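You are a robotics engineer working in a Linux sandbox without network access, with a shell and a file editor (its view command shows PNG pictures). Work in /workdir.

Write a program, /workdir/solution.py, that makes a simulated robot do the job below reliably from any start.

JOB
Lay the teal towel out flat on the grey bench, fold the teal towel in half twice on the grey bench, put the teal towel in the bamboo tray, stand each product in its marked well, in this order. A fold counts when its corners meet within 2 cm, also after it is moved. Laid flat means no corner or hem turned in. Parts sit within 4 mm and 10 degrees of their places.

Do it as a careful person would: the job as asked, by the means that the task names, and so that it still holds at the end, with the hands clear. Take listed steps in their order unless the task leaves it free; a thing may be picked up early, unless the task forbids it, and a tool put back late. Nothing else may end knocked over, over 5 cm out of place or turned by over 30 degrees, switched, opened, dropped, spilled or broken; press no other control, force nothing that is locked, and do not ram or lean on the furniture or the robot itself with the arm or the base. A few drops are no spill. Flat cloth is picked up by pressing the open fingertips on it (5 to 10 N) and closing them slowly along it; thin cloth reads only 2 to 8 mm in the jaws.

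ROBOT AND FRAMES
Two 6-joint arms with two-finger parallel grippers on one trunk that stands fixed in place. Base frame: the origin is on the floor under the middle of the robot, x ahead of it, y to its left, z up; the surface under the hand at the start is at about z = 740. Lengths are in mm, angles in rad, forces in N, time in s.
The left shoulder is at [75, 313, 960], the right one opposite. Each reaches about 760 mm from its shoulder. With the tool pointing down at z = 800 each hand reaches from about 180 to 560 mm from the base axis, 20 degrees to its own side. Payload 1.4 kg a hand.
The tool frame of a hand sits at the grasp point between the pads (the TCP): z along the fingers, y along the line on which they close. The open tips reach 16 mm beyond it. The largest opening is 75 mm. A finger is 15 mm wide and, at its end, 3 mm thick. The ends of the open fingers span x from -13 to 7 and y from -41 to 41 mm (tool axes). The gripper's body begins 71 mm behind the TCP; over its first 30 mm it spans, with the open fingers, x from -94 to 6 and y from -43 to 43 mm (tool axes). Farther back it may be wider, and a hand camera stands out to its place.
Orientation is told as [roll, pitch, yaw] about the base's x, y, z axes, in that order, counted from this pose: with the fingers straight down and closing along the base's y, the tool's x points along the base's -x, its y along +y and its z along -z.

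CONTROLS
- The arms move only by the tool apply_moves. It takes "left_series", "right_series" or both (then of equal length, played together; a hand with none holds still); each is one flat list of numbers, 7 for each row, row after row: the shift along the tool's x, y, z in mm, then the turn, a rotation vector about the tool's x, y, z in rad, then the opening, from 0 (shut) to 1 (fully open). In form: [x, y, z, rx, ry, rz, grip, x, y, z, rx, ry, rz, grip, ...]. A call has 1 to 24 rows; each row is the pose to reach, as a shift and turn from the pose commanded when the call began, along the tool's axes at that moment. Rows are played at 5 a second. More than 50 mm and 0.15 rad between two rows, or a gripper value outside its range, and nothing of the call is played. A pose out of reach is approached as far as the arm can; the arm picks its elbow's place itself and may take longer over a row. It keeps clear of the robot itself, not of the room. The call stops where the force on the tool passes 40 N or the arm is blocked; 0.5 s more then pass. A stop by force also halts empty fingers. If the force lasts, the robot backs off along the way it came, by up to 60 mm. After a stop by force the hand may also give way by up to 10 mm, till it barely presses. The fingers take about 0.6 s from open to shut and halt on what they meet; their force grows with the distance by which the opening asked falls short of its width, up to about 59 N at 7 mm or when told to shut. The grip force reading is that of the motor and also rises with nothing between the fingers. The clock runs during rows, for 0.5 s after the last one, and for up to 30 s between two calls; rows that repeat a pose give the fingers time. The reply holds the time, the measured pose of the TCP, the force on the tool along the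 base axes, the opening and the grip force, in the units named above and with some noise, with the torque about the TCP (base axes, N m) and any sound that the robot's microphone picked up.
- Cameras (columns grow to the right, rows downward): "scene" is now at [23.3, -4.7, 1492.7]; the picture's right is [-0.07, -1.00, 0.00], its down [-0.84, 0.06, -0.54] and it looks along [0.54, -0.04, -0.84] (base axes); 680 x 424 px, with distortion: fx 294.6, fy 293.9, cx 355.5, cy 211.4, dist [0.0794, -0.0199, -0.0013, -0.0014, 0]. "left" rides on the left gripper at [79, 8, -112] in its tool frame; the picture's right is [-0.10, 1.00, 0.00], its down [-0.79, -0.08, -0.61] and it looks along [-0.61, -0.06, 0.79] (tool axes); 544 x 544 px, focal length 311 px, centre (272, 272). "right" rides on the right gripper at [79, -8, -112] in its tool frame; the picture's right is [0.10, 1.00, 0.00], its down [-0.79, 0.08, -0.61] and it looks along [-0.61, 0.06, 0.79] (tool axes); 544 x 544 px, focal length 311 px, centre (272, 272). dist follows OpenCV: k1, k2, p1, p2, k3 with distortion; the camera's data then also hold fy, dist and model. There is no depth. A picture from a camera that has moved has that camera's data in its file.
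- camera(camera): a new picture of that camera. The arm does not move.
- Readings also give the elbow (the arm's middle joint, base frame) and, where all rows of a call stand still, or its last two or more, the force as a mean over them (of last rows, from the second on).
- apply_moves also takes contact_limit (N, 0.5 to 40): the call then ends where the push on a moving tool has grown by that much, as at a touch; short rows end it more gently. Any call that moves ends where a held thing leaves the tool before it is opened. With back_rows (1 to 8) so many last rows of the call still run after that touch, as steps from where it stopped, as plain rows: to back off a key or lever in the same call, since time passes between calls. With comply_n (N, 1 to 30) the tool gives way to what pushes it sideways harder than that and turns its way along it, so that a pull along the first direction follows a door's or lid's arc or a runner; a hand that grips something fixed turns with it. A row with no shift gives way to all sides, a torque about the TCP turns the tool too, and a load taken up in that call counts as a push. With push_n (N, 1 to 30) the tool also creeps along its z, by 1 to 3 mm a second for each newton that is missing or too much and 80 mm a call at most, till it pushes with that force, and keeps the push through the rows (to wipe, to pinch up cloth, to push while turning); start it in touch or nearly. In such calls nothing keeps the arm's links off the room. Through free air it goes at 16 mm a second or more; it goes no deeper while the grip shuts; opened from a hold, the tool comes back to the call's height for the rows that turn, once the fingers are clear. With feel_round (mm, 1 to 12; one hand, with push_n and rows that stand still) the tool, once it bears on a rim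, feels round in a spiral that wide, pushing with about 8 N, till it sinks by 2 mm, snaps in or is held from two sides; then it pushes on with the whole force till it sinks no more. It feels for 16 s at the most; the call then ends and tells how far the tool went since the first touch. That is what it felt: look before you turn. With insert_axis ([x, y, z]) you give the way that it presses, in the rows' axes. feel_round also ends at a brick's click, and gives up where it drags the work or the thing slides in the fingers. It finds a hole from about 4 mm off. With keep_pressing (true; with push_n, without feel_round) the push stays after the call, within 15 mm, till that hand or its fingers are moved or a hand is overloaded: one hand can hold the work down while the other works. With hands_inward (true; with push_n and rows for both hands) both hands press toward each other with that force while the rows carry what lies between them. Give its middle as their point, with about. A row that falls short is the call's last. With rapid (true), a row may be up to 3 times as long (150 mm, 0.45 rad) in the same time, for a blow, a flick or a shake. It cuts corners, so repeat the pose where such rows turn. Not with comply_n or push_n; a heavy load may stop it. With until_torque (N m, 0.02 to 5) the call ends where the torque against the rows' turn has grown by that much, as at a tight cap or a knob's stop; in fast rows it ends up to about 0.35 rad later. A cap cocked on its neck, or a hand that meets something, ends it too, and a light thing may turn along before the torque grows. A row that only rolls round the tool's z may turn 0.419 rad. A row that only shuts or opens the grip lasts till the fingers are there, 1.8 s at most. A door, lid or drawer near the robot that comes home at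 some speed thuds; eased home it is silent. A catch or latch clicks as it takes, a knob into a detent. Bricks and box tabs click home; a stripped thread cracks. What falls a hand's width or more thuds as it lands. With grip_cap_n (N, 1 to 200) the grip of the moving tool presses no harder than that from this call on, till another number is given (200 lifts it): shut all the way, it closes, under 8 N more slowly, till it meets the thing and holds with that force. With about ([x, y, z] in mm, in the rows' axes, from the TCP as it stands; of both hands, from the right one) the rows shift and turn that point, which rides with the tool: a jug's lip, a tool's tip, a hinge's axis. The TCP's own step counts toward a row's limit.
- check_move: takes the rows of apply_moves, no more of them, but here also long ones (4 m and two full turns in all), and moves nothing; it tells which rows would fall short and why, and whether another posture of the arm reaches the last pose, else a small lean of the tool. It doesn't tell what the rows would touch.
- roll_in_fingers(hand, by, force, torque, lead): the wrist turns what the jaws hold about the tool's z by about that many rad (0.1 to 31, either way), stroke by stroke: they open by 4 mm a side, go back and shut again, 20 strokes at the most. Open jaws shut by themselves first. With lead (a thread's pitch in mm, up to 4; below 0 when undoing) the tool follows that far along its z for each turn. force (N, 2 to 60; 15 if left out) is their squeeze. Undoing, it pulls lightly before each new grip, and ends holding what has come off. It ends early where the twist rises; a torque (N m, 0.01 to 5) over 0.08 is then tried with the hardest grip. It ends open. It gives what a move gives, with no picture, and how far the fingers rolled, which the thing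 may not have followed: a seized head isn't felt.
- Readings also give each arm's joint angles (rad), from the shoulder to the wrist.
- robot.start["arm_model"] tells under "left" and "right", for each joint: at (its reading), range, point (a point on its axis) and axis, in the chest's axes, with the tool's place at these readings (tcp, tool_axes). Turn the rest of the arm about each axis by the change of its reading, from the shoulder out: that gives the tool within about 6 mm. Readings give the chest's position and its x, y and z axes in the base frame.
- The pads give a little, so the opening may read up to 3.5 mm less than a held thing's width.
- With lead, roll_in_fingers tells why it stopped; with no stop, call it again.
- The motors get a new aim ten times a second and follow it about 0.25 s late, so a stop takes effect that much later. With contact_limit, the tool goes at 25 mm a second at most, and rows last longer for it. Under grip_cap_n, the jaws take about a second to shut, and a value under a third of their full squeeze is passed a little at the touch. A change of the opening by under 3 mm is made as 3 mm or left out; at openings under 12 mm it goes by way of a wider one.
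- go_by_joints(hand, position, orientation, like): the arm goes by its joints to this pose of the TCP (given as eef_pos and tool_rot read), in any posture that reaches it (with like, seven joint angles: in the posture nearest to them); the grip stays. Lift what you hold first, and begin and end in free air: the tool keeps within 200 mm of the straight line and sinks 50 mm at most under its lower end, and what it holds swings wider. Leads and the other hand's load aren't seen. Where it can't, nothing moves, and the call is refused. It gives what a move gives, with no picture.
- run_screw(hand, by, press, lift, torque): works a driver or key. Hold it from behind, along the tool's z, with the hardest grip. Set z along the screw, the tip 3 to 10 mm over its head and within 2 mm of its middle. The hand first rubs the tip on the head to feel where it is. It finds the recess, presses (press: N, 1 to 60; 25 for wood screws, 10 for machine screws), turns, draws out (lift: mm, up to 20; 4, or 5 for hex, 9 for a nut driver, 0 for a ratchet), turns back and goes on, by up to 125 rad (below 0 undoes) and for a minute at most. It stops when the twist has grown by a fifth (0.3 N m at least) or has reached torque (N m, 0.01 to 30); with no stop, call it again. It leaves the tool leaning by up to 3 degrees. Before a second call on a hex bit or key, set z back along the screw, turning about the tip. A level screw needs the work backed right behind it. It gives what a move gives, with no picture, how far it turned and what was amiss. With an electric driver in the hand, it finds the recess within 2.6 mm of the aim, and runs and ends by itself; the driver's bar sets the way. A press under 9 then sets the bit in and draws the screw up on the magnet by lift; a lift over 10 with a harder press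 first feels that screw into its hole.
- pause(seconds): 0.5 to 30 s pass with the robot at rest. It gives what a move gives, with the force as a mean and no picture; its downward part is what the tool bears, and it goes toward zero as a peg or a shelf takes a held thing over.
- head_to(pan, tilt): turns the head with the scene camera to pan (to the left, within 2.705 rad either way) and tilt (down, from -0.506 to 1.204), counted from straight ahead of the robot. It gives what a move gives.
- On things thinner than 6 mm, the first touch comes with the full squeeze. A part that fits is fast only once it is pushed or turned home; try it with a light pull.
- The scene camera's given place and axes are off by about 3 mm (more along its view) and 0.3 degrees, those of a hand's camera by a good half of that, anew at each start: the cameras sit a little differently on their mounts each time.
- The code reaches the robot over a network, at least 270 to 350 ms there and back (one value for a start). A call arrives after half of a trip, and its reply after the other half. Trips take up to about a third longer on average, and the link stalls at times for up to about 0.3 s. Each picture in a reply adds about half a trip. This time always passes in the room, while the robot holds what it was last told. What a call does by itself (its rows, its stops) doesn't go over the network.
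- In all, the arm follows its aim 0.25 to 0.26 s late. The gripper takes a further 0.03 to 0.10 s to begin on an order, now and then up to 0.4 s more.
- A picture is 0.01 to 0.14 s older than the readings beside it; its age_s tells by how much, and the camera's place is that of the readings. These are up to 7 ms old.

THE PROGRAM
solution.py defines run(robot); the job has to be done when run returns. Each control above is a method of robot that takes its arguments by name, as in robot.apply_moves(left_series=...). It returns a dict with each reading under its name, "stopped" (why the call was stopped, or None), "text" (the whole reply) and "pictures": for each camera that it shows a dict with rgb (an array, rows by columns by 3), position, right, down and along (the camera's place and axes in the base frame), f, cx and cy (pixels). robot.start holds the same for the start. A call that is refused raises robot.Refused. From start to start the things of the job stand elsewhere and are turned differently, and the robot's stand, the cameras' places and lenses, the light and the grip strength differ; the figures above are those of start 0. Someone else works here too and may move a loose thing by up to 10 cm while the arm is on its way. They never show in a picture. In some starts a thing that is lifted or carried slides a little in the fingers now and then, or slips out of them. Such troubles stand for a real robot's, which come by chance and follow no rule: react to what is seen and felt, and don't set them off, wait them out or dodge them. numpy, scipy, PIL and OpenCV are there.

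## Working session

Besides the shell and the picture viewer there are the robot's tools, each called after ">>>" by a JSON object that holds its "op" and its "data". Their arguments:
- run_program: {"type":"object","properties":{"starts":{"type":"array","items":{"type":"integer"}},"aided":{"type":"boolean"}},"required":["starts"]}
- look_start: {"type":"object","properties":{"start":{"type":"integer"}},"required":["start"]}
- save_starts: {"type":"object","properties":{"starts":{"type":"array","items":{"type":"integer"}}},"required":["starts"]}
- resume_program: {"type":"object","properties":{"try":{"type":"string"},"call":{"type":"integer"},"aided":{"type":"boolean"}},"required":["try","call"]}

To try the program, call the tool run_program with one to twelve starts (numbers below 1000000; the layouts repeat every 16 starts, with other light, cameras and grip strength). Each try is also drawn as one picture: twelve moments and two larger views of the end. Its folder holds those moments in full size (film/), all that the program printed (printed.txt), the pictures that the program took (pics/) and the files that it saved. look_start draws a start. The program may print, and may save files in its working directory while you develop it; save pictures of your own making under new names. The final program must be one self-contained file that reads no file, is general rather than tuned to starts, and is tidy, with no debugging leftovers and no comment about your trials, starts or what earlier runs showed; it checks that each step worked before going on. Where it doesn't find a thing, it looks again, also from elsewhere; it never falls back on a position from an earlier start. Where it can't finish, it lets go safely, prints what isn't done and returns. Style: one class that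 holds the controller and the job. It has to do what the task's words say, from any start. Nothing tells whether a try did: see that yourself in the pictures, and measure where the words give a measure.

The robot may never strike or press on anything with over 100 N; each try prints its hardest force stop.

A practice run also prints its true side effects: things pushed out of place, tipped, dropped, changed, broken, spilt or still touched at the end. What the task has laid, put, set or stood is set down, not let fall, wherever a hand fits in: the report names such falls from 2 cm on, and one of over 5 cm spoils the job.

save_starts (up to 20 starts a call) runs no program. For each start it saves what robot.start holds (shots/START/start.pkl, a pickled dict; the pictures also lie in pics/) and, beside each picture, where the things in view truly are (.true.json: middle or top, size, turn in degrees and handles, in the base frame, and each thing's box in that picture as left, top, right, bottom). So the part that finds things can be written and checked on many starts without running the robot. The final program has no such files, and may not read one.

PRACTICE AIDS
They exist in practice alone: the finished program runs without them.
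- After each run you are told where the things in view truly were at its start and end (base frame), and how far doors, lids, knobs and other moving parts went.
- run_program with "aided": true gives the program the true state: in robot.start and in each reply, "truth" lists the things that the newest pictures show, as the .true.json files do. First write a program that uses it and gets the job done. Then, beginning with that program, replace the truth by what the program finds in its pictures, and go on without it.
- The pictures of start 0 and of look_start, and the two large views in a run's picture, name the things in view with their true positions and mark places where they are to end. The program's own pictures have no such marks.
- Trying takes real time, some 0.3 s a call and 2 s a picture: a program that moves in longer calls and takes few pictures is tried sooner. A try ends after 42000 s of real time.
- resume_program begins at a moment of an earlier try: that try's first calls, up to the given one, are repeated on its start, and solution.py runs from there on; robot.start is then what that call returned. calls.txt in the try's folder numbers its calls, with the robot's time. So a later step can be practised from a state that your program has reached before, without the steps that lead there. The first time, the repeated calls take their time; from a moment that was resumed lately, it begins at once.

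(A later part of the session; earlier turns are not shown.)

```bash
cd /workdir && cat src/e_cloth.py src/h_job.py
```

```text
    # -------------------------------------------------------------- handling the towel

    def find_lane(self, view):
        """The middle of the free strip of bench between the tray and the goods."""
        grid = ground(200, 565, -500, 450, BENCH + 8, 2)
        red, _, blue = np.moveaxis(sample(view["rgb"], project(view, grid)), -1, 0)
        wooden = grid[(red > 1.5 * blue + 0.1).sum(1) > 2, 0, 1]
        right = placed(self.things["tray"], [(x, y, 0) for x in (-120, 120) for y in (-120, 120)])[:, 1].max()
        left = wooden[wooden > right + 100].min(initial=450)
        margin = min(175, (left - right) / 2)
        return np.clip(-60, right + margin, left - margin)

    def free_spot(self, point):
        """Whether the fingers can pinch at a point and keep clear of the tray's rim, the caddy and the goods."""
        tray, caddy = (abs(relative(self.things[name], point)[:2]) for name in ("tray", "caddy"))
        return abs(tray.max() - 120) > 32 and (caddy - (100, 65)).max() > 32 and point[1] < self.lane + 165

    def pinch_pose(self, hand, point, yaw):
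        """The tool's orientation for a pinch at a point, as upright as there is room for; None if there is none."""
        room, tilt = max(((min(self.room(hand, *by_tips(point + lift * UP, facing(yaw, tilt))) for lift in (-10, 70)), tilt)
                          for tilt in range(-30, 41, 10)), key=lambda option: min(option[0], 10) - abs(option[1]) / 10)
        return facing(yaw, tilt) if room > 2 else None

    def press(self, spots, opening, depth=14):
        """Set the fingertips down on the cloth, each hand at its (point, rotation), and press with some 8 N."""
        self.move({hand: [by_tips(p + 14 * UP, R)] for hand, (p, R) in spots.items()}, opening=opening)
        self.move({hand: [by_tips(p + at_height(p - self.tips(hand), -depth), R)] for hand, (p, R) in spots.items()},
                  step=8)

    def pinch(self, spots, opening, depth=14, sweeps=None):
        """Press the open fingers on the cloth and close them slowly along it. With a sweep (direction, roll) the
        leading finger stays where it is, and the hand rolls on so that the other one keeps down on the bench."""
        self.press(spots, opening, depth)
        pressed = {hand: self.aim(hand) for hand in spots}

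        def row(hand, index, gap):
            p, R = pressed[hand]
            direction, roll = sweeps[hand] if sweeps else (np.zeros(3), 0)
            closed = (opening - max(gap, 6)) / 2
            share = min(1, (opening / max(gap, 6) - 1) / (opening / 20 - 1))
            tips = p + TIP * R[:, 2] + closed * direction - 0.6 * (index % 2) * UP
            return *by_tips(tips, leaning(R, bearing(direction), share * roll)), gap

        for _ in range(4):
            if self.play({hand: [row(hand, i, gap) for i, gap in enumerate(
                    [*np.linspace(self.opening[hand], min(13, self.opening[hand]), 13)[1:], 0, 0])] for hand in spots}):
                break
            self.opening.update({hand: self.gap(hand) * (self.gap(hand) > 13) for hand in spots})
            self.move({hand: [row(hand, 0, self.gap(hand))[:2]] for hand in spots}, step=8)

    def holds(self, hand):
        return self.opening[hand] == 0 and self.gap(hand) > 1.2

    def set_opening(self, hands, opening):
        self.play({hand: [(*self.aim(hand), opening)] for hand in hands})

    def rise(self, hands, by=50):
        """Lift the hands, also where a first call ends because the fingers turn out to be empty."""
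        tops = [{hand: (self.tips(hand) + by * UP, self.aim(hand)[1]) for hand in hands}]
        return self.carry(tops, step=25, rest=0) or self.carry(tops, step=25, rest=0)

    def drape(self, stations, **options):
        """Carry the cloth through stations. Tells whether the hands got there and still hold it."""
        return self.carry(stations, **options) and all(self.holds(hand) for hand in stations[0])

    def let_go(self, hands=HANDS, opening=45):
        self.set_opening(hands, opening)
        self.rise(hands, 60)
        self.park(hands)

    def take_corner(self, hand, corner, grips):
        """Pinch a corner, seen as (point, inward bearing, merit), and lift it a little. Gives the twist of the grip
        that held, or None."""
        point, inward, merit = corner
        for inset, aside, twist, opening in grips:
            def spot():
                place = point + inset * heading(inward) - aside * SIDE[hand] * heading(inward + 90)
                return place, self.pinch_pose(hand, place, inward + twist * SIDE[hand])

            place, R = spot()
            if R is None:
                continue
            if self.pose(hand)[0][2] < 830:
                self.move({hand: [by_tips(place + 75 * UP, R)]}, opening=OPEN)
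            else:
                self.travel({hand: by_tips(place + 75 * UP, R)}, opening=OPEN)
            near = [c for c in self.towel_corners(self.look(hand), point[2])
                    if np.linalg.norm(c[0] - point) < 25 and abs(wrapped(c[1] - inward)) < 30]
            if near:
                point, inward, _ = near[0]
            elif merit > 10:
                return None
            place, better = spot()
            self.pinch({hand: (place, R if better is None else better)}, opening)
            self.rise([hand], 45)
            if self.holds(hand):
                return twist
        return None

    def trail(self):
        """Draw the towel out over the lane by the right hand, so that it fans out from there. Except for the first
        time it hangs from the hand before, each time turned and let down differently. Tells if it is still held."""
        lane = self.lane * heading(90)
        way = [(lane + (300, -110, 845), facing(38)), (lane + (305, -169, 795), facing(60, 25))]
        if self.trails:
            down = [(480, -25, 940, 25), (420, -130, 835, 10)] if self.trails % 3 else [(400, 45, 940, 20), (305, -30, 835, 5)]
            way = [(at_height(self.tips("right"), 940), self.aim("right")[1])]
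            for *place, lean in (450, 10, 1040, 40), (505, 65, 1130, 50), (500, 60, 1050, 42), *down, (300, -150, 775, 0):
                R = facing(self.trails * 37 % 90 - 20)
                way.append((lane + place, leaning(R, bearing(lane + place - arm_base("right")), lean)))
        self.trails += 1
        return self.drape([{"right": spot} for spot in way], step=30)

    def next_corner(self, corners, least):
        """Of these corners the one that looks most like the other end of a hem that leads to the right hand, if it
        scores enough."""
        def score(corner):
            hem = (self.tips("right") - corner[0])[:2]
            return (corner[2] - 0.3 * abs(abs(wrapped(corner[1] - bearing(hem))) - 44)
                    - 0.6 * max(0, abs(np.linalg.norm(hem) - 245) - 15))

        return max((corner for corner in corners if score(corner) > least), key=score, default=None)

    def pinchable(self, view):
        """The towel's corners that lie clear of other things."""
        return [corner for corner in self.towel_corners(view) if self.free_spot(corner[0] + 26 * heading(corner[1]))]

    def spread(self, first):
        """Take the towel by this corner, trail it till the next corner lies free, and hang it out by the two. Tells
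        whether the towel was taken up at all."""
        flip = 180 * (abs(wrapped(first[1] - 35)) > 100)
        grips = [(17, 0, flip, 36), (24, 0, flip, 42), (33, 0, flip, 50), (40, 0, flip, 62)]
        twists = {"right": self.take_corner("right", first, grips[not self.trails:])}
        self.robot.held(first)
        for tries in range(9 * self.holds("right")):
            if not self.trail():
                break
            corners = self.pinchable(self.look("scene"))
            second = self.next_corner(corners, 15 - tries / 2 if self.trails > 1 else 0)
            self.robot.hung(second)
            if second:
                flip = 180 * (abs(wrapped(second[1] + 35)) > 100)
                grips = [(30, 12, 45, 44), (30, 12, 45, 48), (33, 0, 0, 54)] if not flip else [(26, 0, 180, 44)] * 2
                twists["left"] = self.take_corner("left", second, grips)
                self.robot.held(second)
                if twists["left"] is not None and self.hang_out(twists):
                    return True
                self.park(["left"])
            elif any(merit > 22 for _, _, merit in corners) and tries >= 4 * (first[2] > 10 and self.gap("right") < 6):
                break
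        self.lay_down([{hand: (np.array([300, self.lane + 115 * SIDE[hand], 752]), self.aim(hand)[1])
                        for hand in HANDS if self.holds(hand)}])
        return twists["right"] is not None

    def hang_out(self, twists):
        """Lift the towel by the two corners that the hands hold, and lay it down flat. Tells whether the grips held."""
        half = np.clip(np.linalg.norm(self.tips("left") - self.tips("right")) / 2 - 3, 105, 130)

        def hem(x, z, reach):
            return {hand: (np.array([x, self.lane + half * SIDE[hand], z]),
                           leaning(leaning(facing((twists[hand] % 180 * 0.9 - 52) * SIDE[hand]), -90 * SIDE[hand], 17),
                                   0, reach)) for hand in HANDS}

        self.carry([hem(330, 880, 10), hem(450, 1025, 25), hem(530, 1045, 38)], step=30)
        if self.holds("right") and not self.holds("left"):
            return False
        self.lay_down([hem(440, 890, 20), hem(325, 778, 5), hem(275, 757, -5), hem(250, 753, -12), hem(250, 741, -12)])
        return True

    def lay_down(self, stations):
        """Lay the hanging towel down along stations, also if one hand has lost it, and let go."""
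        if stations[0] and not self.carry(stations, step=20):
            self.carry(stations[len(stations) > 1:], step=20)
        self.let_go()

    def redrape(self, quad, far):
        """Lift the towel by its far or its near corners till it hangs free, and lay it down again. The way down
        starts at a shallow slope, so that the lower hem trails and isn't tucked under."""
        right, left = quad[[1, 2] if far else [0, 3]]
        across = unit(left - right)
        along = np.cross(UP, across) * (1 if far else -1)
        holding = self.take_edge({"right": (right, along, across), "left": (left, along, -across)}, 1)
        if holding is None:
            return self.let_go()
        half = (TOWEL - sum(inset for inset, _ in holding.values())) / 2 - 6
        if far:
            way = [(450, 850, 0), (330, 1045, 0), (212, 1050, -10), (285, 1000, -5), (505, 775, 0), (525, 751, 0)]
        else:
            way = [(320, 850, 10), (470, 1045, 35), (595, 1050, 55), (520, 1000, 45), (300, 775, 10), (280, 751, 0)]
        stations = [{hand: (np.array([x, self.lane + half * SIDE[hand], z]), leaning(facing(-90 * SIDE[hand]), 0, lean))
                     for hand in HANDS} for x, z, lean in way]
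        self.carry(stations[:3], step=30, rest=5)
        self.lay_down(stations[3:])

    def smooth(self, quad):
        """Draw the two near corners towards the robot and apart, with the shut fingers pressing on them."""
        spots, ends = {}, {}
        for hand, corner in (("right", quad[0]), ("left", quad[3])):
            R = leaning(leaning(facing(-60 * SIDE[hand]), -90 * SIDE[hand], 10), 0, -8)
            spots[hand] = corner + 28 * unit(quad.mean(0) - corner), R
            ends[hand] = by_tips((225, self.lane + 141 * SIDE[hand], CLOTH - 13), R)
        if self.travel({hand: by_tips(p + 50 * UP, R) for hand, (p, R) in spots.items()}, opening=0):
            self.press(spots, 0, 12)
            self.move({hand: [pose] for hand, pose in ends.items()}, step=10)
            self.rise(HANDS, 60)

    def towel_middle(self, view):
        """The point deepest inside the towel's outline where it can be pinched."""
        outline = self.towel_outline(view)[0]
        spots = ((outline[::40] + outline[::40, None]) / 2).reshape(-1, 3)
        return max(spots, key=lambda spot: cv2.pointPolygonTest(outline[:, :2].astype("f4"), tuple(spot[:2]), True)
                   - 99 * (not self.free_spot(spot)))

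    def lay_flat(self):
        """Get the towel to lie flat in the lane, with four free corners. Gives those."""
        smoothed = lifts = misses = 0
        for _ in range(40):
            view = self.overlook()
            quad, sides, area = self.towel_quad(view)
            corners = self.towel_corners(view)
            free = [next((c for c in corners if np.linalg.norm(c[0] - q) < 15 and c[2] > 0
                          and abs(wrapped(c[1] - bearing(quad.mean(0) - q))) < 25), None) for q in quad]
            near, far = (bool(area > least and free[i] and free[i - 3] and 265 < sides[i] < 335)
                         for i, least in ((3, 0.55), (1, 0.6)))
            self.robot.p('FLAT', round(area, 3), sides.round(), [bool(f) for f in free], quad[[0, 3], :2].round().tolist())
            in_lane = (abs(quad[[0, 3], :2] - [(220, self.lane - 157), (220, self.lane + 157)]) < 35).all()
            if area > 0.955 and all(free) and sides.min() > 290 and in_lane:
                return quad
            if area > (0.72 if near else 0.85) and smoothed < 1 + (area > 0.85):
                smoothed += 1
                self.smooth(quad)
                continue
            smoothed = 0
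            if (near or far) and lifts < 3:
                self.redrape(quad, far and (not near or lifts % 2 == 0))
                lifts += 1
            else:
                corners = sorted(self.pinchable(view), key=lambda c: abs(wrapped(c[1] - 10)) / (12 + 9 * self.trails) - c[2])
                corners = corners[:3] + [(self.towel_middle(view), 30, 0)]
                misses = 0 if self.spread(corners[misses % len(corners)]) else misses + 1
                lifts = 0
        raise Unfinished("the towel won't lie flat")

    def take_edge(self, grips, layers):
        """Pinch and raise corners that lie in so many layers; a grip is (corner, along, across), two directions into
        the cloth, and the fingers close along the first. Gives each hand's way across and its tilt, or None."""
        back, across_by, opening, roll, more_roll, least_tilt, least_gap = PINCHES[layers]
        holding = {}

        def sweep(hand, p, R):
            along = grips[hand][1]
            tips = p + TIP * R[:, 2] + opening / 2 * along
            return along, next((angle for angle in range(more_roll, 0, -2)
                                if self.room(hand, *by_tips(tips, leaning(R, bearing(along), angle))) > 1), 0)

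        def spot(hand, height):
            corner, along, across = grips[hand]
            point = at_height(corner + back * along + across_by * across, BENCH + 4.5 * layers)
            for tilt in range(least_tilt, 41, 5):
                R = leaning(facing(bearing(across), tilt), bearing(along), roll)
                if self.room(hand, *by_tips(point, R)) > 3:
                    break
            return point + height * UP, R

        if not self.travel(self.station({hand: spot(hand, 60) for hand in grips}), opening=OPEN):
            return None
        for _ in range(3):
            empty = [hand for hand in grips if hand not in holding]
            for hand in empty:
                corner, along, across = grips[hand]
                grips[hand] = self.towel_end(self.look(hand), corner, -along, across, 4.5 * layers), along, across
                if grips[hand][0] is None:
                    return None
            poses = self.station({hand: spot(hand, 0) for hand in grips})
            poses = {hand: poses[hand] for hand in empty}
            self.pinch({hand: (p + TIP * R[:, 2], R) for hand, (p, R) in poses.items()}, opening,
                       14 + 4 * (layers == 4), {hand: sweep(hand, *pose) for hand, pose in poses.items()})
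            taken = {hand: ((self.tips(hand) - grips[hand][0]) @ grips[hand][2],
                            np.degrees(np.arcsin(poses[hand][1][:, 2] @ grips[hand][2]))) for hand in empty}
            self.rise(empty, 28)
            holding.update({hand: taken[hand] for hand in empty if self.holds(hand) and self.gap(hand) > least_gap})
            if len(holding) == len(grips):
                return holding
            empty = [hand for hand in empty if hand not in holding]
            for hand in filter(self.holds, empty):  # too few layers: lay them back
                self.move({hand: [(poses[hand][0] + 4 * UP, poses[hand][1])]}, step=10)
                self.set_opening([hand], opening)
                self.rise([hand], 28)
            self.shift(empty, 30 * UP, opening=OPEN)
            back, opening, roll = back + 2, min(OPEN, opening + 6), roll + 3
        return None

    def fold(self, quad, layers):
        """Fold the far edge onto the near one."""
        along = unit(quad[0] + quad[3] - quad[1] - quad[2])
        across = {hand: SIDE[hand] * np.cross(UP, along) for hand in HANDS}
        holding = self.take_edge({"right": (quad[1], along, across["right"]),
                                  "left": (quad[2], along, across["left"])}, layers)
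        if holding is None:
            return self.let_go()
        x, y, _ = quad[[0, 3]].mean(0)  # the rising hands draw the towel off the robot and to the middle of the lane
        drawn = np.array([max(0, 280 - x), np.clip(self.lane + 5 - y, -15, 15) * (layers == 1), 0])
        ends = {"right": quad[0] + drawn, "left": quad[3] + drawn}
        span = np.linalg.norm(self.tips("left") - self.tips("right"))

        def station(before, height, trail):
            tips = {hand: at_height(ends[hand] - (short + before) * along + (holding[hand][0] + inwards) * across[hand],
                                    BENCH + 7 * layers + height) for hand, (short, inwards) in FOLDS[layers].items()}
            strain = max(0, np.linalg.norm(tips["left"] - tips["right"]) - span - 4)
            return {hand: (tips[hand] + strain / 2 * across[hand],
                           leaning(facing(bearing(across[hand]), holding[hand][1]), bearing(-along), trail))
                    for hand in HANDS}

        # The way down is steep, so that the flap doesn't drag the towel along, and ends with the hem lying flat.
        for way in ([(200, 80, 0), (178, 152, 0), (135, 122, 0), (95, 94, 0), (60, 70, 0)], [(25, 40, 20)],
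                    [(11, 22, 35), (0, 9, 40)]):
            if not self.drape([station(*place) for place in way], step=12):
                self.carry([station(25, 40, 20), station(0, 12, 30)], step=12)
                break
            seen = {hand: self.towel_end(self.look(hand), ends[hand], along, across[hand], 4.5 * layers)
                    for hand in HANDS}
            moved = {hand: corner - ends[hand] for hand, corner in seen.items() if corner is not None}
            for hand in HANDS:
                ends[hand] = ends[hand] + moved.get(hand, sum(moved.values()))
                if hand in moved: self.robot.p('W', hand, ends[hand], None, (self.tips(hand) - ends[hand]).round(), np.round(holding[hand]))
        aside = {hand: self.aim(hand)[1][:, 1] * np.sign(self.aim(hand)[1][2, 1]) for hand in HANDS}
        self.play({hand: [(*self.aim(hand, (gap - 5) / 2 * aside[hand]), gap) for gap in (12, 20, 28, 36, 44, 44)]
                   for hand in HANDS})
        self.carry([station(-4, 27, 34), station(-18, 42, 26), station(-18, 90, 10)], step=10)

    def slide(self, middle, goal, angle, via=None):
        """Press the open fingers on the middle of the folded towel, turn it by an angle and slide it to a goal; it
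        may do the first of the turn at another point. The hand goes a little farther, as the arm and the cloth give."""
        stops = [middle, goal] if via is None else [middle, via, via, goal]
        stops[-1] = goal + unit(goal - stops[-2]) * min(12, np.linalg.norm(goal - stops[-2]))
        angle += np.clip(angle / 2, -13, 13)
        R = facing(35 - angle / 2)
        if self.travel(self.station({"right": (middle + 45 * UP, R)}), opening=OPEN):
            self.press({"right": (middle, R)}, OPEN, 9)
            z = self.aim("right")[0][2] - TIP
            self.carry([{"right": (at_height(stop, z), turn(np.radians(share * angle) * UP) @ R)}
                        for stop, share in zip(stops[1:], (1,) if via is None else (0, 0.55, 1))], step=12)
            self.rise(["right"], 60)

    def stroke(self, quad):
        """Hold the stack down where its creases meet and stroke its top layer out towards the loose corners."""
        out, side = unit(quad[3] - quad[2]), unit(quad[3] - quad[0])
        middle = at_height(quad.mean(0), BENCH + 20)
        pin = middle - 44 * (out + side), leaning(facing(45), bearing(out + side), 20)
        R = leaning(facing(-30), bearing(-2 * out - side), 25)
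        way = [at_height(middle + ahead * out + aside * side, BENCH + z)
               for ahead, aside, z in ((0, 36, 60), (0, 36, 30), (5, 38, 13), (76, 56, 13), (100, 62, 30))]
        self.travel(self.station({"right": (pin[0] + 40 * UP, pin[1]), "left": (way[0], R)}), opening=24)
        self.press({"right": pin}, 24, 22)
        self.carry([{"left": (p, R)} for p in way[1:]], step=8)
        self.rise(HANDS, 50)

    def put_in_tray(self, quad):
        """Take the stack by the middle of its second crease, which faces the tray, and draw it over the rim."""
        along, across = unit(quad[3] - quad[0]), unit(quad[1] - quad[0])
        holding = self.take_edge({"right": (quad[0], along, across)}, 4)
        if holding:
            tray = self.things["tray"]
            yaw = squared(tray[2])
            middle = at_height(tray, 0) + (holding["right"][0] - TOWEL / 4) * heading(yaw)
            way = [(at_height(self.tips("right"), 790), leaning(facing(bearing(across)), bearing(along), 25))]
            way += [(middle + back * heading(yaw + 90) + z * UP, leaning(facing(yaw), yaw + 90, lean))
                    for back, z, lean in ((110, 820, 20), (-35, 805, 20), (-62, 768, 25))]
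            self.drape([{"right": spot} for spot in way], step=12)
        self.let_go(["right"], 55)

    # -------------------------------------------------------------- the job

    def folded(self, view, layers):
        """The towel's corners, if its outline is that of a towel that lies in so many layers; else None."""
        quad, sides, area = self.towel_quad(view, layers)
        self.robot.tw(layers, quad, sides, area)
        wanted, slack = ((152, 152, 305, 305), 32) if layers == 2 else ((153,) * 4, 42)
        return quad if 0.88 < area * layers < 1.16 and abs(np.sort(sides) - wanted).max() < slack else None

    def corner_gap(self, quad, index, height):
        """Look straight down on a corner of the folded towel, and tell how far apart its layers' corners lie."""
        quad = quad * (1, 1, 0) + height * UP
        yaw = -bearing(quad[index] - arm_base("right"))
        self.travel({"right": self.viewpoint("right", quad[index], 180, yaw, -10)}, opening=OPEN)
        gap = self.corner_spread(self.look("right"), quad, index)
        self.robot.gap(index, height, gap)
        return gap

    def fold_twice(self, quad, limit):
        """Fold the flat towel, turn the strip so that it points ahead, and fold it again, while all goes well."""
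        self.fold(quad, 1)
        strip = self.folded(self.overlook(), 2)
        if strip is None or any(self.corner_gap(strip, index, BENCH + 11) > limit for index in (3, 0)):
            return
        goal = np.array([354, self.lane - 55, strip[0, 2]])
        for tries in range(5):
            ahead = strip[1] + strip[2] - strip[0] - strip[3]
            crosswise = np.linalg.norm(ahead) < 1.5 * TOWEL
            angle = -bearing(ahead) - 90 * crosswise
            if abs(angle) > 8 + 3 * tries or np.linalg.norm(strip.mean(0) - goal) > 20 + 3 * tries:
                self.slide(strip.mean(0) + UP, goal, angle, goal + (5, 68, 0) if crosswise else None)
            else:
                self.fold(strip, 2)
            strip = self.folded(self.overlook(), 2)
            if strip is None:
                return

    def tidy(self):
        """Stroke the twice folded towel if its loose corners need it. Gives how far apart they lie."""
        for enough in (18, NEAT, np.inf):
            stack = self.folded(self.overlook(), 4)
            gap = np.inf if stack is None else self.corner_gap(stack, 3, BENCH + 17)
            if not enough < gap < 45:
                return gap
            self.stroke(stack)

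    def stow(self):
        """Turn the stack's second crease to the tray, and put the stack in. Gives how far apart its corners lie
        there, infinitely far if it didn't get there."""
        loose = 135  # the bearing of the loose corners from the stack's middle
        slides = 0
        for _ in range(7):
            stack = self.folded(self.survey(["tray"]), 4)
            if stack is None:
                break
            stack = np.roll(stack, 2 - (stack @ heading(loose)).argmax(), 0)
            middle, (x, y, yaw) = at_height(stack.mean(0), BENCH + 17), self.things["tray"]
            if abs(relative(self.things["tray"], stack)[:, :2]).max() < 122:
                return self.corner_gap(stack, 2, BENCH + 22)
            if abs(middle[1] - self.lane) > 130:
                break
            goal = np.array([np.clip(x - (self.lane - y) * np.tan(np.radians(squared(yaw))), 330, 430), self.lane, middle[2]])
            loose = 45 + 0.7 * squared(yaw)
            angle = wrapped(loose - 45 - bearing(stack[1] + stack[2] - stack[0] - stack[3]))
            if abs(angle) > 10 + 3 * slides or np.linalg.norm(middle - goal) > 25 + 6 * slides:
                slides += 1
                self.slide(middle, goal, angle)
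            else:
                self.put_in_tray(stack)
        return np.inf

    def do_towel(self):
        """Lay the towel flat, fold it twice and put it in the tray; where that goes wrong, open it and begin anew.
        Tells whether its corners meet."""
        for limit in [NEAT] * (ATTEMPTS - 2) + [2 * NEAT] * 2:
            self.lane = self.find_lane(self.survey(["tray"]))
            self.fold_twice(self.lay_flat(), limit + 1)
            gap = self.stow() if self.tidy() <= limit + 1 else np.inf
            if gap <= limit:
                return gap <= NEAT
            self.robot.again()
        raise Unfinished("the towel isn't folded and in the tray")

    def stop_safely(self):
        """Set down what the hands hold, and take them away."""
        if self.taken_at is not None:
            self.set_down(self.taken_at)
        self.lay_down([{hand: (at_height(self.tips(hand), CLOTH + 10), self.aim(hand)[1])
                        for hand in HANDS if self.holds(hand)}])

    def run(self):
        left_to_do = ["fold the towel and put it in the tray", "stand the products in their wells"]
        try:
            self.calibrate()
            neat = self.do_towel()
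            left_to_do[:1] = [] if neat else ["make the towel's corners meet within 2 cm"]
            self.stand_products()
            left_to_do.pop()
            self.park()
        except (Unfinished, self.robot.Refused) as trouble:
            print("Stopped:", trouble)
            with suppress(self.robot.Refused):
                self.stop_safely()
        print("Not done: " + "; ".join(left_to_do) if left_to_do else "Done.")
```

```bash
cd /workdir && cat src/d_towel.py src/c_see.py; cat dev/build.py dev/hooks.py dev/x22.py
```

```text
    # -------------------------------------------------------------- seeing the towel

    def towel_outline(self, view, z=CLOTH - 1, folded=False):
        """The towel's outline at height z, anticlockwise in steps of 1 mm, and which of it is in plain view."""
        light = cv2.GaussianBlur(view["rgb"], (0, 0), 0.7) ** 2
        grid = ground(160, 900, -680, 520, z, 1.0)
        pixels = project(view, grid)
        red, green, blue = np.moveaxis(sample(light, pixels), -1, 0)
        clear = sample(view["clear"], pixels) > 0.99
        teal, sheen = ((green > ratio * red + 0.01) & (blue > 0.53 * green) & (blue < 1.4 * green) & clear
                       for ratio in (1.75, 1.2 if folded else 1.75))
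        teal = cv2.morphologyEx(teal.astype("u1"), cv2.MORPH_OPEN, np.ones((3, 3)))
        teal = cv2.morphologyEx(teal, cv2.MORPH_CLOSE, np.ones((41, 41))) & sheen  # cloth seen aslant looks pale
        outlines = cv2.findContours(teal, cv2.RETR_EXTERNAL, cv2.CHAIN_APPROX_NONE)[0]
        if not outlines or max(map(cv2.contourArea, outlines)) < 400:
            return None, None
        cells = max(outlines, key=cv2.contourArea)[::-1, 0]
        plain = cv2.erode(clear.astype("u1"), np.ones((7, 7)))[cells[:, 1], cells[:, 0]]
        points = gaussian_filter1d(grid[cells[:, 1], cells[:, 0]], 1.5, axis=0, mode="wrap")
        run = np.r_[0, np.linalg.norm(np.diff(points, axis=0), axis=1).cumsum()]
        steps = np.arange(0, run[-1])
        return np.array([np.interp(steps, run, column) for column in points.T]).T, np.interp(steps, run, plain) > 0.5

    def towel_corners(self, view, z=CLOTH - 1, folded=False):
        """The outline's corners as (point, inward bearing, merit), the most like a free corner of the towel first."""
        outline, plain = self.towel_outline(view, z, folded)
        if outline is None:
            return []
        ahead, behind = (unit(np.roll(outline, n, 0) - outline) for n in (-18, 18))
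        bend = np.degrees(np.arctan2(np.cross(ahead, behind)[:, 2], (ahead * behind).sum(1))) % 360
        corners = []
        for i in np.flatnonzero((bend == minimum_filter1d(bend, 25, mode="wrap")) & (bend < 140)):
            sides, lengths = [], []
            for way in (1, -1):
                index = (i + way * np.arange(5, 70)) % len(outline)
                seen = outline[index[:np.r_[plain[index], False].argmin()]]
                if len(seen) >= 10:
                    middle = seen[:20].mean(0)
                    along = np.linalg.svd(seen[:20] - middle)[2][0]
                    along *= np.sign(along @ (middle - outline[i]))
                    sides.append((middle, along))
                    lengths.append(np.r_[abs(np.cross(along, seen - middle)[:, 2]) < 3, False].argmin())
            if len(sides) == 2:
                (a, u), (b, v) = sides
                angle = (bearing(v) - bearing(u)) % 360
                point = a + u * np.cross(b - a, v)[2] / np.cross(u, v)[2] if 30 < angle < 150 else outline[i]
                blunt = np.linalg.norm(outline - point, axis=1).min()
                merit = min(lengths) / 2 - 0.7 * max(0, abs(angle - 90) - 8) - 5 * max(0, blunt - 3)
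                corners.append((point if blunt < 8 else outline[i], bearing(u) + angle / 2, merit))
        return sorted(corners, key=lambda corner: -corner[2])

    def towel_quad(self, view, layers=1):
        """The outline's four outermost points (near right, far right, far left, near left), the lengths of the
        sides that start at them, and the outline's share of the open towel's area."""
        outline, _ = self.towel_outline(view, BENCH + 4 * min(layers, 3))
        if outline is None:
            raise Unfinished("the towel isn't to be seen")
        angle = squared(cv2.minAreaRect(outline[:, :2].astype("f4"))[2])
        quad = np.array([outline[(outline @ heading(angle + a)).argmax()] for a in (-135, -45, 45, 135)])
        sides = np.linalg.norm(quad - np.roll(quad, -1, 0), axis=1)
        return quad, sides, cv2.contourArea(outline[:, :2].astype("f4")) / TOWEL ** 2

    def towel_end(self, view, near, outward, across, height):
        """Where the towel's side, seen from beside it, ends in the outward direction; None if not near the point.
        The end is measured in a plane that faces the camera, so that its height matters little."""
        outline, plain = self.towel_outline(view, BENCH + 2, True)
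        if outline is None:
            return None
        axes, origin = np.array([outward, across, UP]), at_height(near, BENCH)
        points, eye = (outline - origin) @ axes.T, axes @ (view["eye"] - origin)
        end = 0
        for window in (70, 32):
            side = points[abs(points[:, 0] - end + window) < window / 2, 1].min(initial=99)
            sight = np.array([0, side - eye[1], height - eye[2]])
            profile = eye + (points - eye) * ((sight @ sight) / ((points - eye) @ sight))[:, None]
            reach = np.where(np.hypot(profile[:, 1] - side, profile[:, 2] - height) < 16, profile[:, 0], -999)
            end = reach.max()
        return near + end * outward + side * across if np.hypot(end, side) < 60 and plain[reach.argmax()] else None


    def corner_spread(self, view, quad, index):
        """How far apart the layers' corners lie at one corner of the folded towel, from a view straight down on it:
        the widest distance among the outline's corners there and the corner of the top layer."""
        grid = ground(-100, 35, -100, 35, 0, 0.5)
        points = quad[index] + grid[..., :2] @ unit(quad[index] - quad[[index - 1, index - 3]])
        log = cv2.GaussianBlur(np.log(sample(view["rgb"], project(view, points)) + 0.03), (0, 0), 1.3)
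        red, green, blue = np.moveaxis(log, -1, 0)
        teal = (green - red > 0.12) & (green - blue < 0.4) & (green - blue > -0.25)
        teal = cv2.morphologyEx(teal.astype("u1"), cv2.MORPH_OPEN, np.ones((3, 3)))
        if not teal[:60, :60].any():
            return np.inf
        gx, gy = (cv2.Sobel(green - cv2.GaussianBlur(green, (0, 0), 3), -1, i, 1 - i) for i in (1, 0))
        lines = np.linalg.norm(cv2.GaussianBlur(np.dstack([gx * gx - gy * gy, 2 * gx * gy]), (0, 0), 2), axis=2)
        plain = cv2.distanceTransform(teal & (lines < 9 * np.median(lines[teal > 0])), cv2.DIST_L2, 5) > 8.5
        faces, pieces = (cv2.connectedComponents(mask.astype("u1"))[1] for mask in (plain, teal))
        top, whole = (grid[labels == np.bincount(labels[:60, :60].ravel(), minlength=2)[1:].argmax() + 1]
                      for labels in (faces, pieces))
        if not len(top):
            return np.inf
        ends = np.array([whole[(whole @ heading(angle)).argmax()] for angle in range(-5, 96, 5)])
        sharp = (np.linalg.norm(ends[2:] - ends[:-2], axis=1) < 4) & (ends[1:-1].min(1) > -50)
        corners = np.r_[ends[1:-1][sharp], [top[(top @ heading(45)).argmax()] + (6, 6, 0)]]
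        return np.linalg.norm(corners[:, None] - corners, axis=2).max()
    # -------------------------------------------------------------- pictures

    def look(self, camera):
        """A new picture, white-balanced on the bench, with the camera's true place."""
        picture = self.robot.camera(camera=camera)["pictures"][camera]
        view = {
            "camera": camera,
            "given": (np.array(picture["position"], float),
                      np.array([picture[axis] for axis in ("right", "down", "along")], float).T),
            "focal": np.array([picture["f"], picture.get("fy", picture["f"])]),
            "centre": np.array([picture["cx"], picture["cy"]]) - 0.5,
            "dist": picture.get("dist", [0] * 5),
            "slack": np.zeros(6),
        }
        rgb = np.asarray(picture["rgb"], "f4")
        clear = np.ones(rgb.shape[:2], "u1")
        if camera in HANDS:
            view["read"] = self.read_pose(camera)
        self.aim_camera(view)
        for hand in HANDS:
            for part in self.arm_parts(hand, hand == camera):
                if hand == camera or ((part - view["eye"]) @ view["axes"][:, 2]).min() > 20:
                    cv2.fillConvexPoly(clear, cv2.convexHull(project(view, part).astype("i4")), 0)
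        view["clear"] = clear.astype("f4")
        pixels = project(view, ground(200, 900, -500, 500, BENCH, 8))
        colours = sample(rgb, pixels)[sample(view["clear"], pixels) > 0.99]
        if len(colours) < 20:
            colours = rgb.reshape(-1, 3)
        darkest = colours.min(1)
        view["rgb"] = rgb / np.median(colours[darkest >= 0.8 * np.percentile(darkest, 95)], 0).clip(20)
        return view

    def overlook(self):
        """A picture of the whole bench with the hands out of the way."""
        self.park()
        return self.look("scene")

    def arm_parts(self, hand, own_view):
        """Points whose convex hulls cover the arm; for its own camera only the gripper."""
        p, R = self.pose(hand)
        half = self.gap(hand) / 2
        parts = [[(x, y, z) for x in (12, -96) for y in (-46, 46) for z in (-66, -130)]]
        for side in (-1, 1):
            parts.append([(x, side * (half + y), 17) for x in (6, -8) for y in (-2, 4)]
                         + [(x, side * (half + y), z) for x in (12, -82) for y in (-2, 27) for z in (-48, -72)])
        parts = [np.array(part) @ R.T + p for part in parts]
        if not own_view:
            joints = [*arm_joints(hand, p, R)[0][1:5], R @ [-44, 0, -110] + p]
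            links = [(*pair, 48) for pair in zip(joints, joints[1:])] + [(joints[3], R @ [92, 0, -115] + p, 24)]
            ball = unit(np.indices((3, 3, 3)).reshape(3, -1).T - 1.0)
            parts += [np.r_[a + radius * ball, b + radius * ball] for a, b, radius in links]
        return parts

    def aim_camera(self, view):
        """Set the view's eye and axes from its given place and the calibration, and for a hand its true pose."""
        eye, axes = view["given"]
        camera = view["camera"]
        mount = self.mounts[camera]
        if camera in HANDS:
            p, R = view["read"]
            true_p, true_R = self.true_pose(camera, p, R)
            eye, axes = true_p + true_R @ R.T @ (eye - p), true_R @ R.T @ axes
        view["eye"] = eye + axes @ mount[:3] + view["slack"][:3]
        view["axes"] = turn(view["slack"][3:]) @ axes @ turn(mount[3:])
        if camera in HANDS:
            twist = turn(view["slack"][3:])
            view["tool"] = eye + view["slack"][:3] + twist @ (true_p - eye), twist @ true_R

    # -------------------------------------------------------------- fitting edge models to pictures

    def trace(self, view, spots, across, span, contrast=None):
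        """Search span pixels to each side of these spots for an edge with the given contrast, or with any. Gives
        the edges' pixels, their strengths (0 where there is none), and where the spot is in plain view."""
        step = max(0.5, span / 20)
        offsets = np.arange(-span - 3 * step, span + 3.1 * step, step)
        pixels = spots[:, None] + offsets[:, None] * across[:, None]
        if ("light", step) not in view:
            view["light", step] = cv2.GaussianBlur(view["rgb"] ** 2, (0, 0), 1.4 * step)
        light = sample(view["light", step], pixels)
        clear = sample(view["clear"], pixels) > 0.99
        rise = (light[:, 4:] - light[:, :-4]) * (clear[:, 4:] & clear[:, :-4])[..., None]
        if contrast is None:
            weight = 0.7 / (light[:, 5:-1] + light[:, 1:-5] + 0.03)
            steps = [np.linalg.norm(weight * part, axis=2) for part in (rise[:, :-2], rise[:, 1:-1], rise[:, 2:])]
        else:
            steps = [(contrast[:, None] * part).sum(2) for part in (rise[:, :-2], rise[:, 1:-1], rise[:, 2:])]
        before, peak, after = steps
        offsets, rows = offsets[3:-3], np.arange(len(spots))
        strong = (peak >= before) & (peak > after) & (peak > 0.05) & (before > 0) & (after > 0)
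        best = (strong * np.minimum(peak, 0.6 if contrast is None else 0.3) * (1 - 0.5 * (offsets / span) ** 2)).argmax(1)
        before, peak, after = before[rows, best], peak[rows, best], after[rows, best]
        shift = offsets[best] + step / 2 * (before - after) / np.minimum(before - 2 * peak + after, -1e-6)
        visible = clear[:, len(offsets) // 2 + 3]
        return spots + shift[:, None] * across, peak * (strong[rows, best] & visible), visible

    def match_edges(self, view, name, span):
        """Search for a thing's expected edges; gives points, pixels and directions, and how many are in view."""
        candidates, normals, contrast, coarse = EDGES[name]
        if view["camera"] == "scene":
            span = min(span, 4)
        pose = self.things[name]
        candidates, normals = placed(pose, candidates), placed((0, 0, pose[2]), normals)
        spots = project(view, candidates)
        along = project(view, candidates[:, 0] + 0.1 * np.cross(UP, normals)) - spots[:, 0]
        across = unit(along[:, ::-1] * [1, -1])
        across *= np.sign(((project(view, candidates[:, 0] + 0.1 * normals) - spots[:, 0]) * across).sum(1))[:, None]
        outermost = np.arange(len(spots)), (spots * across[:, None]).sum(2).argmax(1)
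        pixels, strength, visible = self.trace(view, spots[outermost], across, span, contrast)
        visible &= coarse | (span <= 8)
        if name == "bench" and view["camera"] == "scene":
            visible &= normals[:, 0] > -0.5  # the robot's own deck hides the near edge
        found = visible & (strength > 0)
        return candidates[outermost][found], pixels[found], across[found], visible.sum()

    def fit(self, views, names, spans, calibrate=(), still=False, slack=1.0):
        """Fit the named things' edges to the views, by moving the things (unless they are still), each view's
        camera within its slack, and the cameras to calibrate. Gives each view's share of edges that match."""
        hands = [hand for hand in HANDS if hand in calibrate]
        blocks = {name: (self.things[name], np.array([30, 30, 10]) * (1e-5 if still else 1)) for name in names}
        for i, view in enumerate(views):
            blocks[i] = view["slack"], slack * np.repeat([1, 0.003], 3)
        for camera in calibrate:
            blocks["mount", camera] = self.mounts[camera], np.repeat([1.2, 0.002] if camera in HANDS else [2, 0.003], 3)
        for hand in hands:
            blocks["joints", hand] = self.errors[hand], [0.02, 0.05, 0.06, 0.07, 0.04, 0.04] + [0.015] * 4
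        ends = np.cumsum([len(values) for values, _ in blocks.values()])
        columns = {key: slice(end - len(blocks[key][0]), end) for key, end in zip(blocks, ends)}
        prior = np.diag(1 / np.concatenate([sigma for _, sigma in blocks.values()]) ** 2)
        for hand in hands:  # the joints' errors mostly cancel out at the fingertips
            p = np.array([400, 300 * SIDE[hand], 780])
            pivots, axes, shares, _ = arm_joints(hand, p, facing())
            shift = np.cross(axes, p - pivots).T @ shares / 5
            prior[columns["joints", hand], columns["joints", hand]] += shift.T @ shift
        counts = np.zeros((len(views), len(names), 2))
        for span in spans:
            matches = {(i, name): self.match_edges(view, name, span) for i, view in enumerate(views) for name in names}
            for _ in range(3):
                system = prior.copy()
                slope = prior @ np.concatenate([values * (key not in names) for key, (values, _) in blocks.items()])
                steps = {name: self.things[name].copy() for name in names}
                for (i, name), (points, pixels, across, visible) in matches.items():
                    error, rows = self.edge_errors(views[i], i, name, points, pixels, across, calibrate)
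                    jacobian = np.zeros((len(error), len(prior)))
                    for key, part in rows.items():
                        jacobian[:, columns[key]] = part
                    weight = (1 + (error / (0.3 * span)) ** 2) ** -2 / (0.6 * span) ** 2
                    system += jacobian.T @ (jacobian * weight[:, None])
                    slope += jacobian.T @ (weight * error)
                    counts[i, names.index(name)] = (abs(error) < 1).sum(), visible
                change = np.linalg.solve(system, -slope)
                for key, (values, _) in blocks.items():
                    values += change[columns[key]]
                for view in views:
                    self.aim_camera(view)
                for (i, name), (points, *rest) in matches.items():
                    matches[i, name] = placed(self.things[name], relative(steps[name], points)), *rest
        return counts[..., 0].sum(1) / np.maximum(counts[..., 1].sum(1), 40)

    def lock_on(self, view, names):
        """A first guess at an arm's errors: of several tries, the one whose edges fit its picture best."""
        hand, best = view["camera"], (-1, None)
        for pitch in np.radians([0, -3, 3]):
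            for side in np.radians([0, -2.5, 2.5]):
                self.errors[hand][:] = np.r_[-0.45 * side, 0.7 * pitch, -0.9 * pitch, 1.2 * pitch, side, np.zeros(5)]
                self.mounts[hand][:] = view["slack"][:] = 0
                self.aim_camera(view)
                share = self.fit([view], names, (24, 14, 8, 5, 3), [hand], still=True)[0]
                if share > best[0]:
                    best = share, self.errors[hand].copy()
        self.errors[hand][:] = best[1]
        self.mounts[hand][:] = view["slack"][:] = 0
        self.aim_camera(view)
        return best[0]

    def edge_errors(self, view, index, name, points, pixels, across, calibrate):
        """How far the points lie from their edges, in pixels, and how that changes with each block of unknowns."""
        error, *nudged = (((project(view, points + d) - pixels) * across).sum(1)
                          for d in np.vstack([np.zeros(3), 0.01 * np.eye(3)]))
        push = (np.array(nudged) - error).T / 0.01
        twist = np.cross(points - view["eye"], push)
        spin = np.radians(np.cross(points - at_height(self.things[name], 0), push)[:, 2])
        rows = {name: np.c_[push[:, :2], spin], index: -np.c_[push, twist]}
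        camera = view["camera"]
        if camera in calibrate:
            rows["mount", camera] = -np.c_[push @ view["axes"], twist @ view["axes"]]
            if camera in HANDS:
                pivots, axes, shares, _ = arm_joints(camera, *view["read"])
                rows["joints", camera] = -(np.cross(points[:, None] - pivots, push[:, None]) * axes).sum(2) @ shares
        return error, rows

    # -------------------------------------------------------------- finding the furniture

    def find_bench(self, view):
        """The bench's pose, from its far edge and its two side edges."""
        grid = ground(450, 1400, -1000, 1000, BENCH, 4)
        grey = sample(view["rgb"], project(view, grid)).min(2) > 0.5
        grey = cv2.morphologyEx(grey.astype("u1"), cv2.MORPH_OPEN, np.ones((9, 9)))
        outline = max(cv2.findContours(grey, cv2.RETR_EXTERNAL, cv2.CHAIN_APPROX_NONE)[0], key=cv2.contourArea)[:, 0]
        outline = grid[outline[:, 1], outline[:, 0]]
        best = (0, None)
        for yaw in np.arange(-20, 20.5, 0.5):
            x, y, _ = placed((0, 0, -yaw), outline).T
            xs, ys = np.arange(400, 800, 4), np.arange(-300, 300, 4)
            far = (abs(x - 425 - xs[:, None]) < 8).sum(1)
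            sides = (abs(abs(y - ys[:, None]) - 595) < 8).sum(1)
            if far.max() + sides.max() > best[0]:
                centre = placed((0, 0, yaw), [xs[far.argmax()], ys[sides.argmax()], 0])
                best = far.max() + sides.max(), np.array([centre[0], centre[1], yaw])
        return best[1]

    def find_wooden(self, view, name):
        """The pose of the tray or the caddy that fits a level view of the bench best, near the last one if any."""
        scale = 0.4

        def detail(rgb):
            log = np.log(rgb.astype("f4") + 0.06)
            layers = np.dstack([log.mean(2), 1.5 * (log[..., 0] - log[..., 1]), 1.5 * (log[..., 2] - log[..., 1])])
            wide = 12 if name == "caddy" else 30
            return cv2.GaussianBlur(layers, (0, 0), 2 * scale) - cv2.GaussianBlur(layers, (0, 0), wide * scale)

        size = 270 if name == "caddy" else 370
        window = (100, 1000, -750, 650)
        if name in self.things:
            window = self.things[name][[0, 0, 1, 1]] + np.array([-1, 1, -1, 1]) * (size / 2 + 115)
        grid = ground(*window, CADDY_TOP, 1 / scale)
        level = detail(sample(view["rgb"], project(view, grid), 0.8))
        patch = ground(-size / 2, size / 2, -size / 2, size / 2, 0, 1 / scale)
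        best = (-1, None)
        for yaw in range(0, 360 if name == "caddy" else 90, 5):
            x, y, _ = np.moveaxis(placed((0, 0, -yaw), patch), -1, 0)
            model = np.full(patch.shape, 0.9)
            model[(abs(x) < 100) & (abs(y) < 65) if name == "caddy" else np.maximum(abs(x), abs(y)) < 120] = WOOD
            for well_x, well_y, radius, colour in WELLS.values() if name == "caddy" else ():
                model[np.hypot(x - well_x, y - well_y) < radius] = WOOD / 2
                model[(abs(x - well_x) < 25.5) & (abs(y - label_row(well_y)) < 6)] = colour
            _, score, _, (column, row) = cv2.minMaxLoc(cv2.matchTemplate(level, detail(model), cv2.TM_CCORR_NORMED))
            if score > best[0]:
                best = score, np.array([*(grid[row, column, :2] + size / 2), yaw], float)
        return best[1]

    # -------------------------------------------------------------- calibrating

    def viewpoint(self, hand, target, distance, yaw=0, tilt=20, roll=0):
        """A pose from which the hand's camera sees the target clear of the fingers; yaw counts from the arm."""
        R = facing(bearing(target - arm_base(hand)) + yaw, tilt, roll)
        return target - R @ (distance * np.array([-0.22, 0, 0.975]) + [79, 8 * SIDE[hand], -112]), R

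    def survey(self, names=("tray", "caddy")):
        """Find the tray or the caddy in the scene camera's picture, if need be with the head turned aside."""
        def fits(name):
            return name in self.things and self.fit([view], [name], (4, 4, 2))[0] > 0.45

        pan, tilt = self.head
        known = {name: pose.copy() for name, pose in self.things.items()}
        for aside in (0, 0.3, -0.3):
            if aside:
                self.reading = self.robot.head_to(pan=pan + aside, tilt=tilt)
            view = self.overlook()
            if "bench" not in self.things:
                known["bench"] = self.things["bench"] = self.find_bench(view)
            for name in names:
                if not fits(name):
                    self.things[name] = self.find_wooden(view, name)
            missing = [name for name in names if not fits(name)]
            if not missing:
                break
            self.things = {name: pose.copy() for name, pose in known.items()}
        if aside:
            self.reading = self.robot.head_to(pan=pan, tilt=tilt)
        if missing:
            raise Unfinished(f"the {missing[0]} isn't to be seen")
        return view

    def calibrate(self):
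        """Measure both arms' errors and the cameras' mounts from a few pictures of the furniture."""
        views = [self.survey()]
        self.fit(views, FURNITURE, (4, 4, 2))
        targets = {"left": at_height(self.things["caddy"], 760), "right": at_height(self.things["tray"], 760)}
        angles = {"left": [(340, 0, 35, 0), (280, -60, 20, 30), (280, 60, 20, -30)],
                  "right": [(330, 0, 10, 0), (300, 80, 10, -20), (320, -40, 20, 20)]}
        for i in range(3):
            self.travel({hand: self.viewpoint(hand, targets[hand], *angles[hand][i]) for hand in HANDS})
            for hand in HANDS:
                views.append(self.look(hand))
                if i == 0:
                    self.lock_on(views[-1], FURNITURE)
        return self.fit(views, FURNITURE, (14, 8, 5, 3, 2, 2), HANDS + ("scene",))

"build.py EXPERIMENT [RUNPREFIX MARK] -> solution.py"
import sys,glob,pickle
src=''.join(open(f).read() for f in sorted(glob.glob('/workdir/src/*.py')))
if len(sys.argv)>1:
    S=[]
    for pre,mark in zip(sys.argv[2::2],sys.argv[3::2]):
        for d in sorted(glob.glob(f'/workdir/runs/{pre}*')):
            try: st=pickle.load(open(d+'/states.pkl','rb')).get(mark)
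            except Exception: continue
            if st:
                calls={int(l.split()[0]):l for l in open(d+'/calls.txt') if l[0].isdigit()}; n=st[0]
                while 'camera' in calls.get(n,''): n-=1
                S.append((n,st[1],d.split('/')[-1])); print(d.split('/')[-1],n,end='; ')
    src+=f'\nSTATES={S!r}\n'+open('/workdir/dev/dbg.py').read()+open('/workdir/dev/hooks.py').read()+open(f'/workdir/dev/{sys.argv[1]}.py').read()
compile(src,'s','exec'); open('/workdir/solution.py','w').write(src)
ORD={}
def fmt(x): return str(np.round(x).astype(int).tolist()).replace(' ','')
def towel_hooks(j,s,limit):
    def corners(): return np.array(s.truth['teal towel']['own_corners'])
    def tw(layers,q,L,a): s.p('TW',layers,q.round().tolist(),L.round(),round(a,3),corners().tolist()); ORD['q']=q; s.mark('tw%d'%s.n)
    def gap(i,h,g):
        c=corners(); s.p('PEEK',{11:'f1',17:'f2',22:'tray'}[int(h-BENCH)],'right',s.n,g)
        if h==BENCH+11:
            if i==3:
                r=np.argsort(c[:,1]); R=sorted(r[:2],key=lambda i:c[i,2]); Lf=sorted(r[2:],key=lambda i:c[i,2]); ORD['o']=[R[0],R[1],Lf[1],Lf[0]]
                A,B,C,D=c[ORD['o']]; u=unit(at_height(A+B-C-D,0)); F=np.array([u,np.cross(u,UP)]).T
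                print('f1',fmt([(B-A)@F,(C-D)@F*[-1,1]]),end='')
            print(' m%.0f'%g,end='' if i==3 else '|')
        else:
            A,B,C,D=c[ORD.get('o',[0,1,2,3])]; q=ORD['q']; q=np.roll(q,3-np.linalg.norm(q-c.mean(0),axis=1).argmin(),0); yaw=bearing(q[1]+q[2]-q[0]-q[3]); F=np.array([-heading(yaw),heading(yaw+90)]).T
            x=fmt(np.array([B-A,C-A,D-A])@F); d=np.linalg.norm(c[:,None,:2]-c[:,:2],axis=-1).max()
            print('TRAY'+fmt(relative(j.things['tray']*[1,1,0]+[0,0,squared(j.things['tray'][2])],q.mean(0))[:2]) if h==BENCH+22 else '',x,'%.0f m%.0f'%(d,g),end='|')
    def again():
        print('AGAIN',int(j.reading['clock']),end=' '); s.mark('again%d'%s.n)
    def held(c):
        h='left' if j.holds('left') or j.pose('left')[0][2]<880 else 'right'
        s.p('HOLD',h,s.n,round(c[2]),j.gap(h)); ORD['new']=h
        print('%s%d/%.0f'%(h[0].upper(),c[2],j.gap(h)),end='')
    def hung(c):
        T=corners(); d=np.linalg.norm(T-j.tips('right'),axis=1); k=d.argmin(); s.p('HANG',s.n,d.round(),c)
        if ORD.pop('new',0)=='right': print('n%d'%(d<60).sum(),end='')
        if c is None: print('.',end='')
        else:
            e=np.linalg.norm(T[:,:2]-c[0][:2],axis=1); print('+' if e.min()<18 and (e.argmin()-k)%2 else '-',end='')
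    s.__dict__.update(tw=tw,gap=gap,again=again,held=held,hung=hung)
    p=s.p
    def guard(*a):
        p(*a)
        if a[0]=='FLAT':
            print(' %d'%(100*a[1]),end=' ')
            if j.reading['clock']>limit: raise RuntimeError('long')
    s.p=guard
def main(j,s):
    towel_hooks(j,s,720)
    j.calibrate(); s.mark('cal'); print(j.do_towel(),int(j.reading['clock']),end=' '); s.mark('stowed')
    if j.reading['clock']<600:
        j.lane=j.find_lane(j.survey(['tray'])); j.lay_flat(); print('FLAT',int(j.reading['clock']))
```

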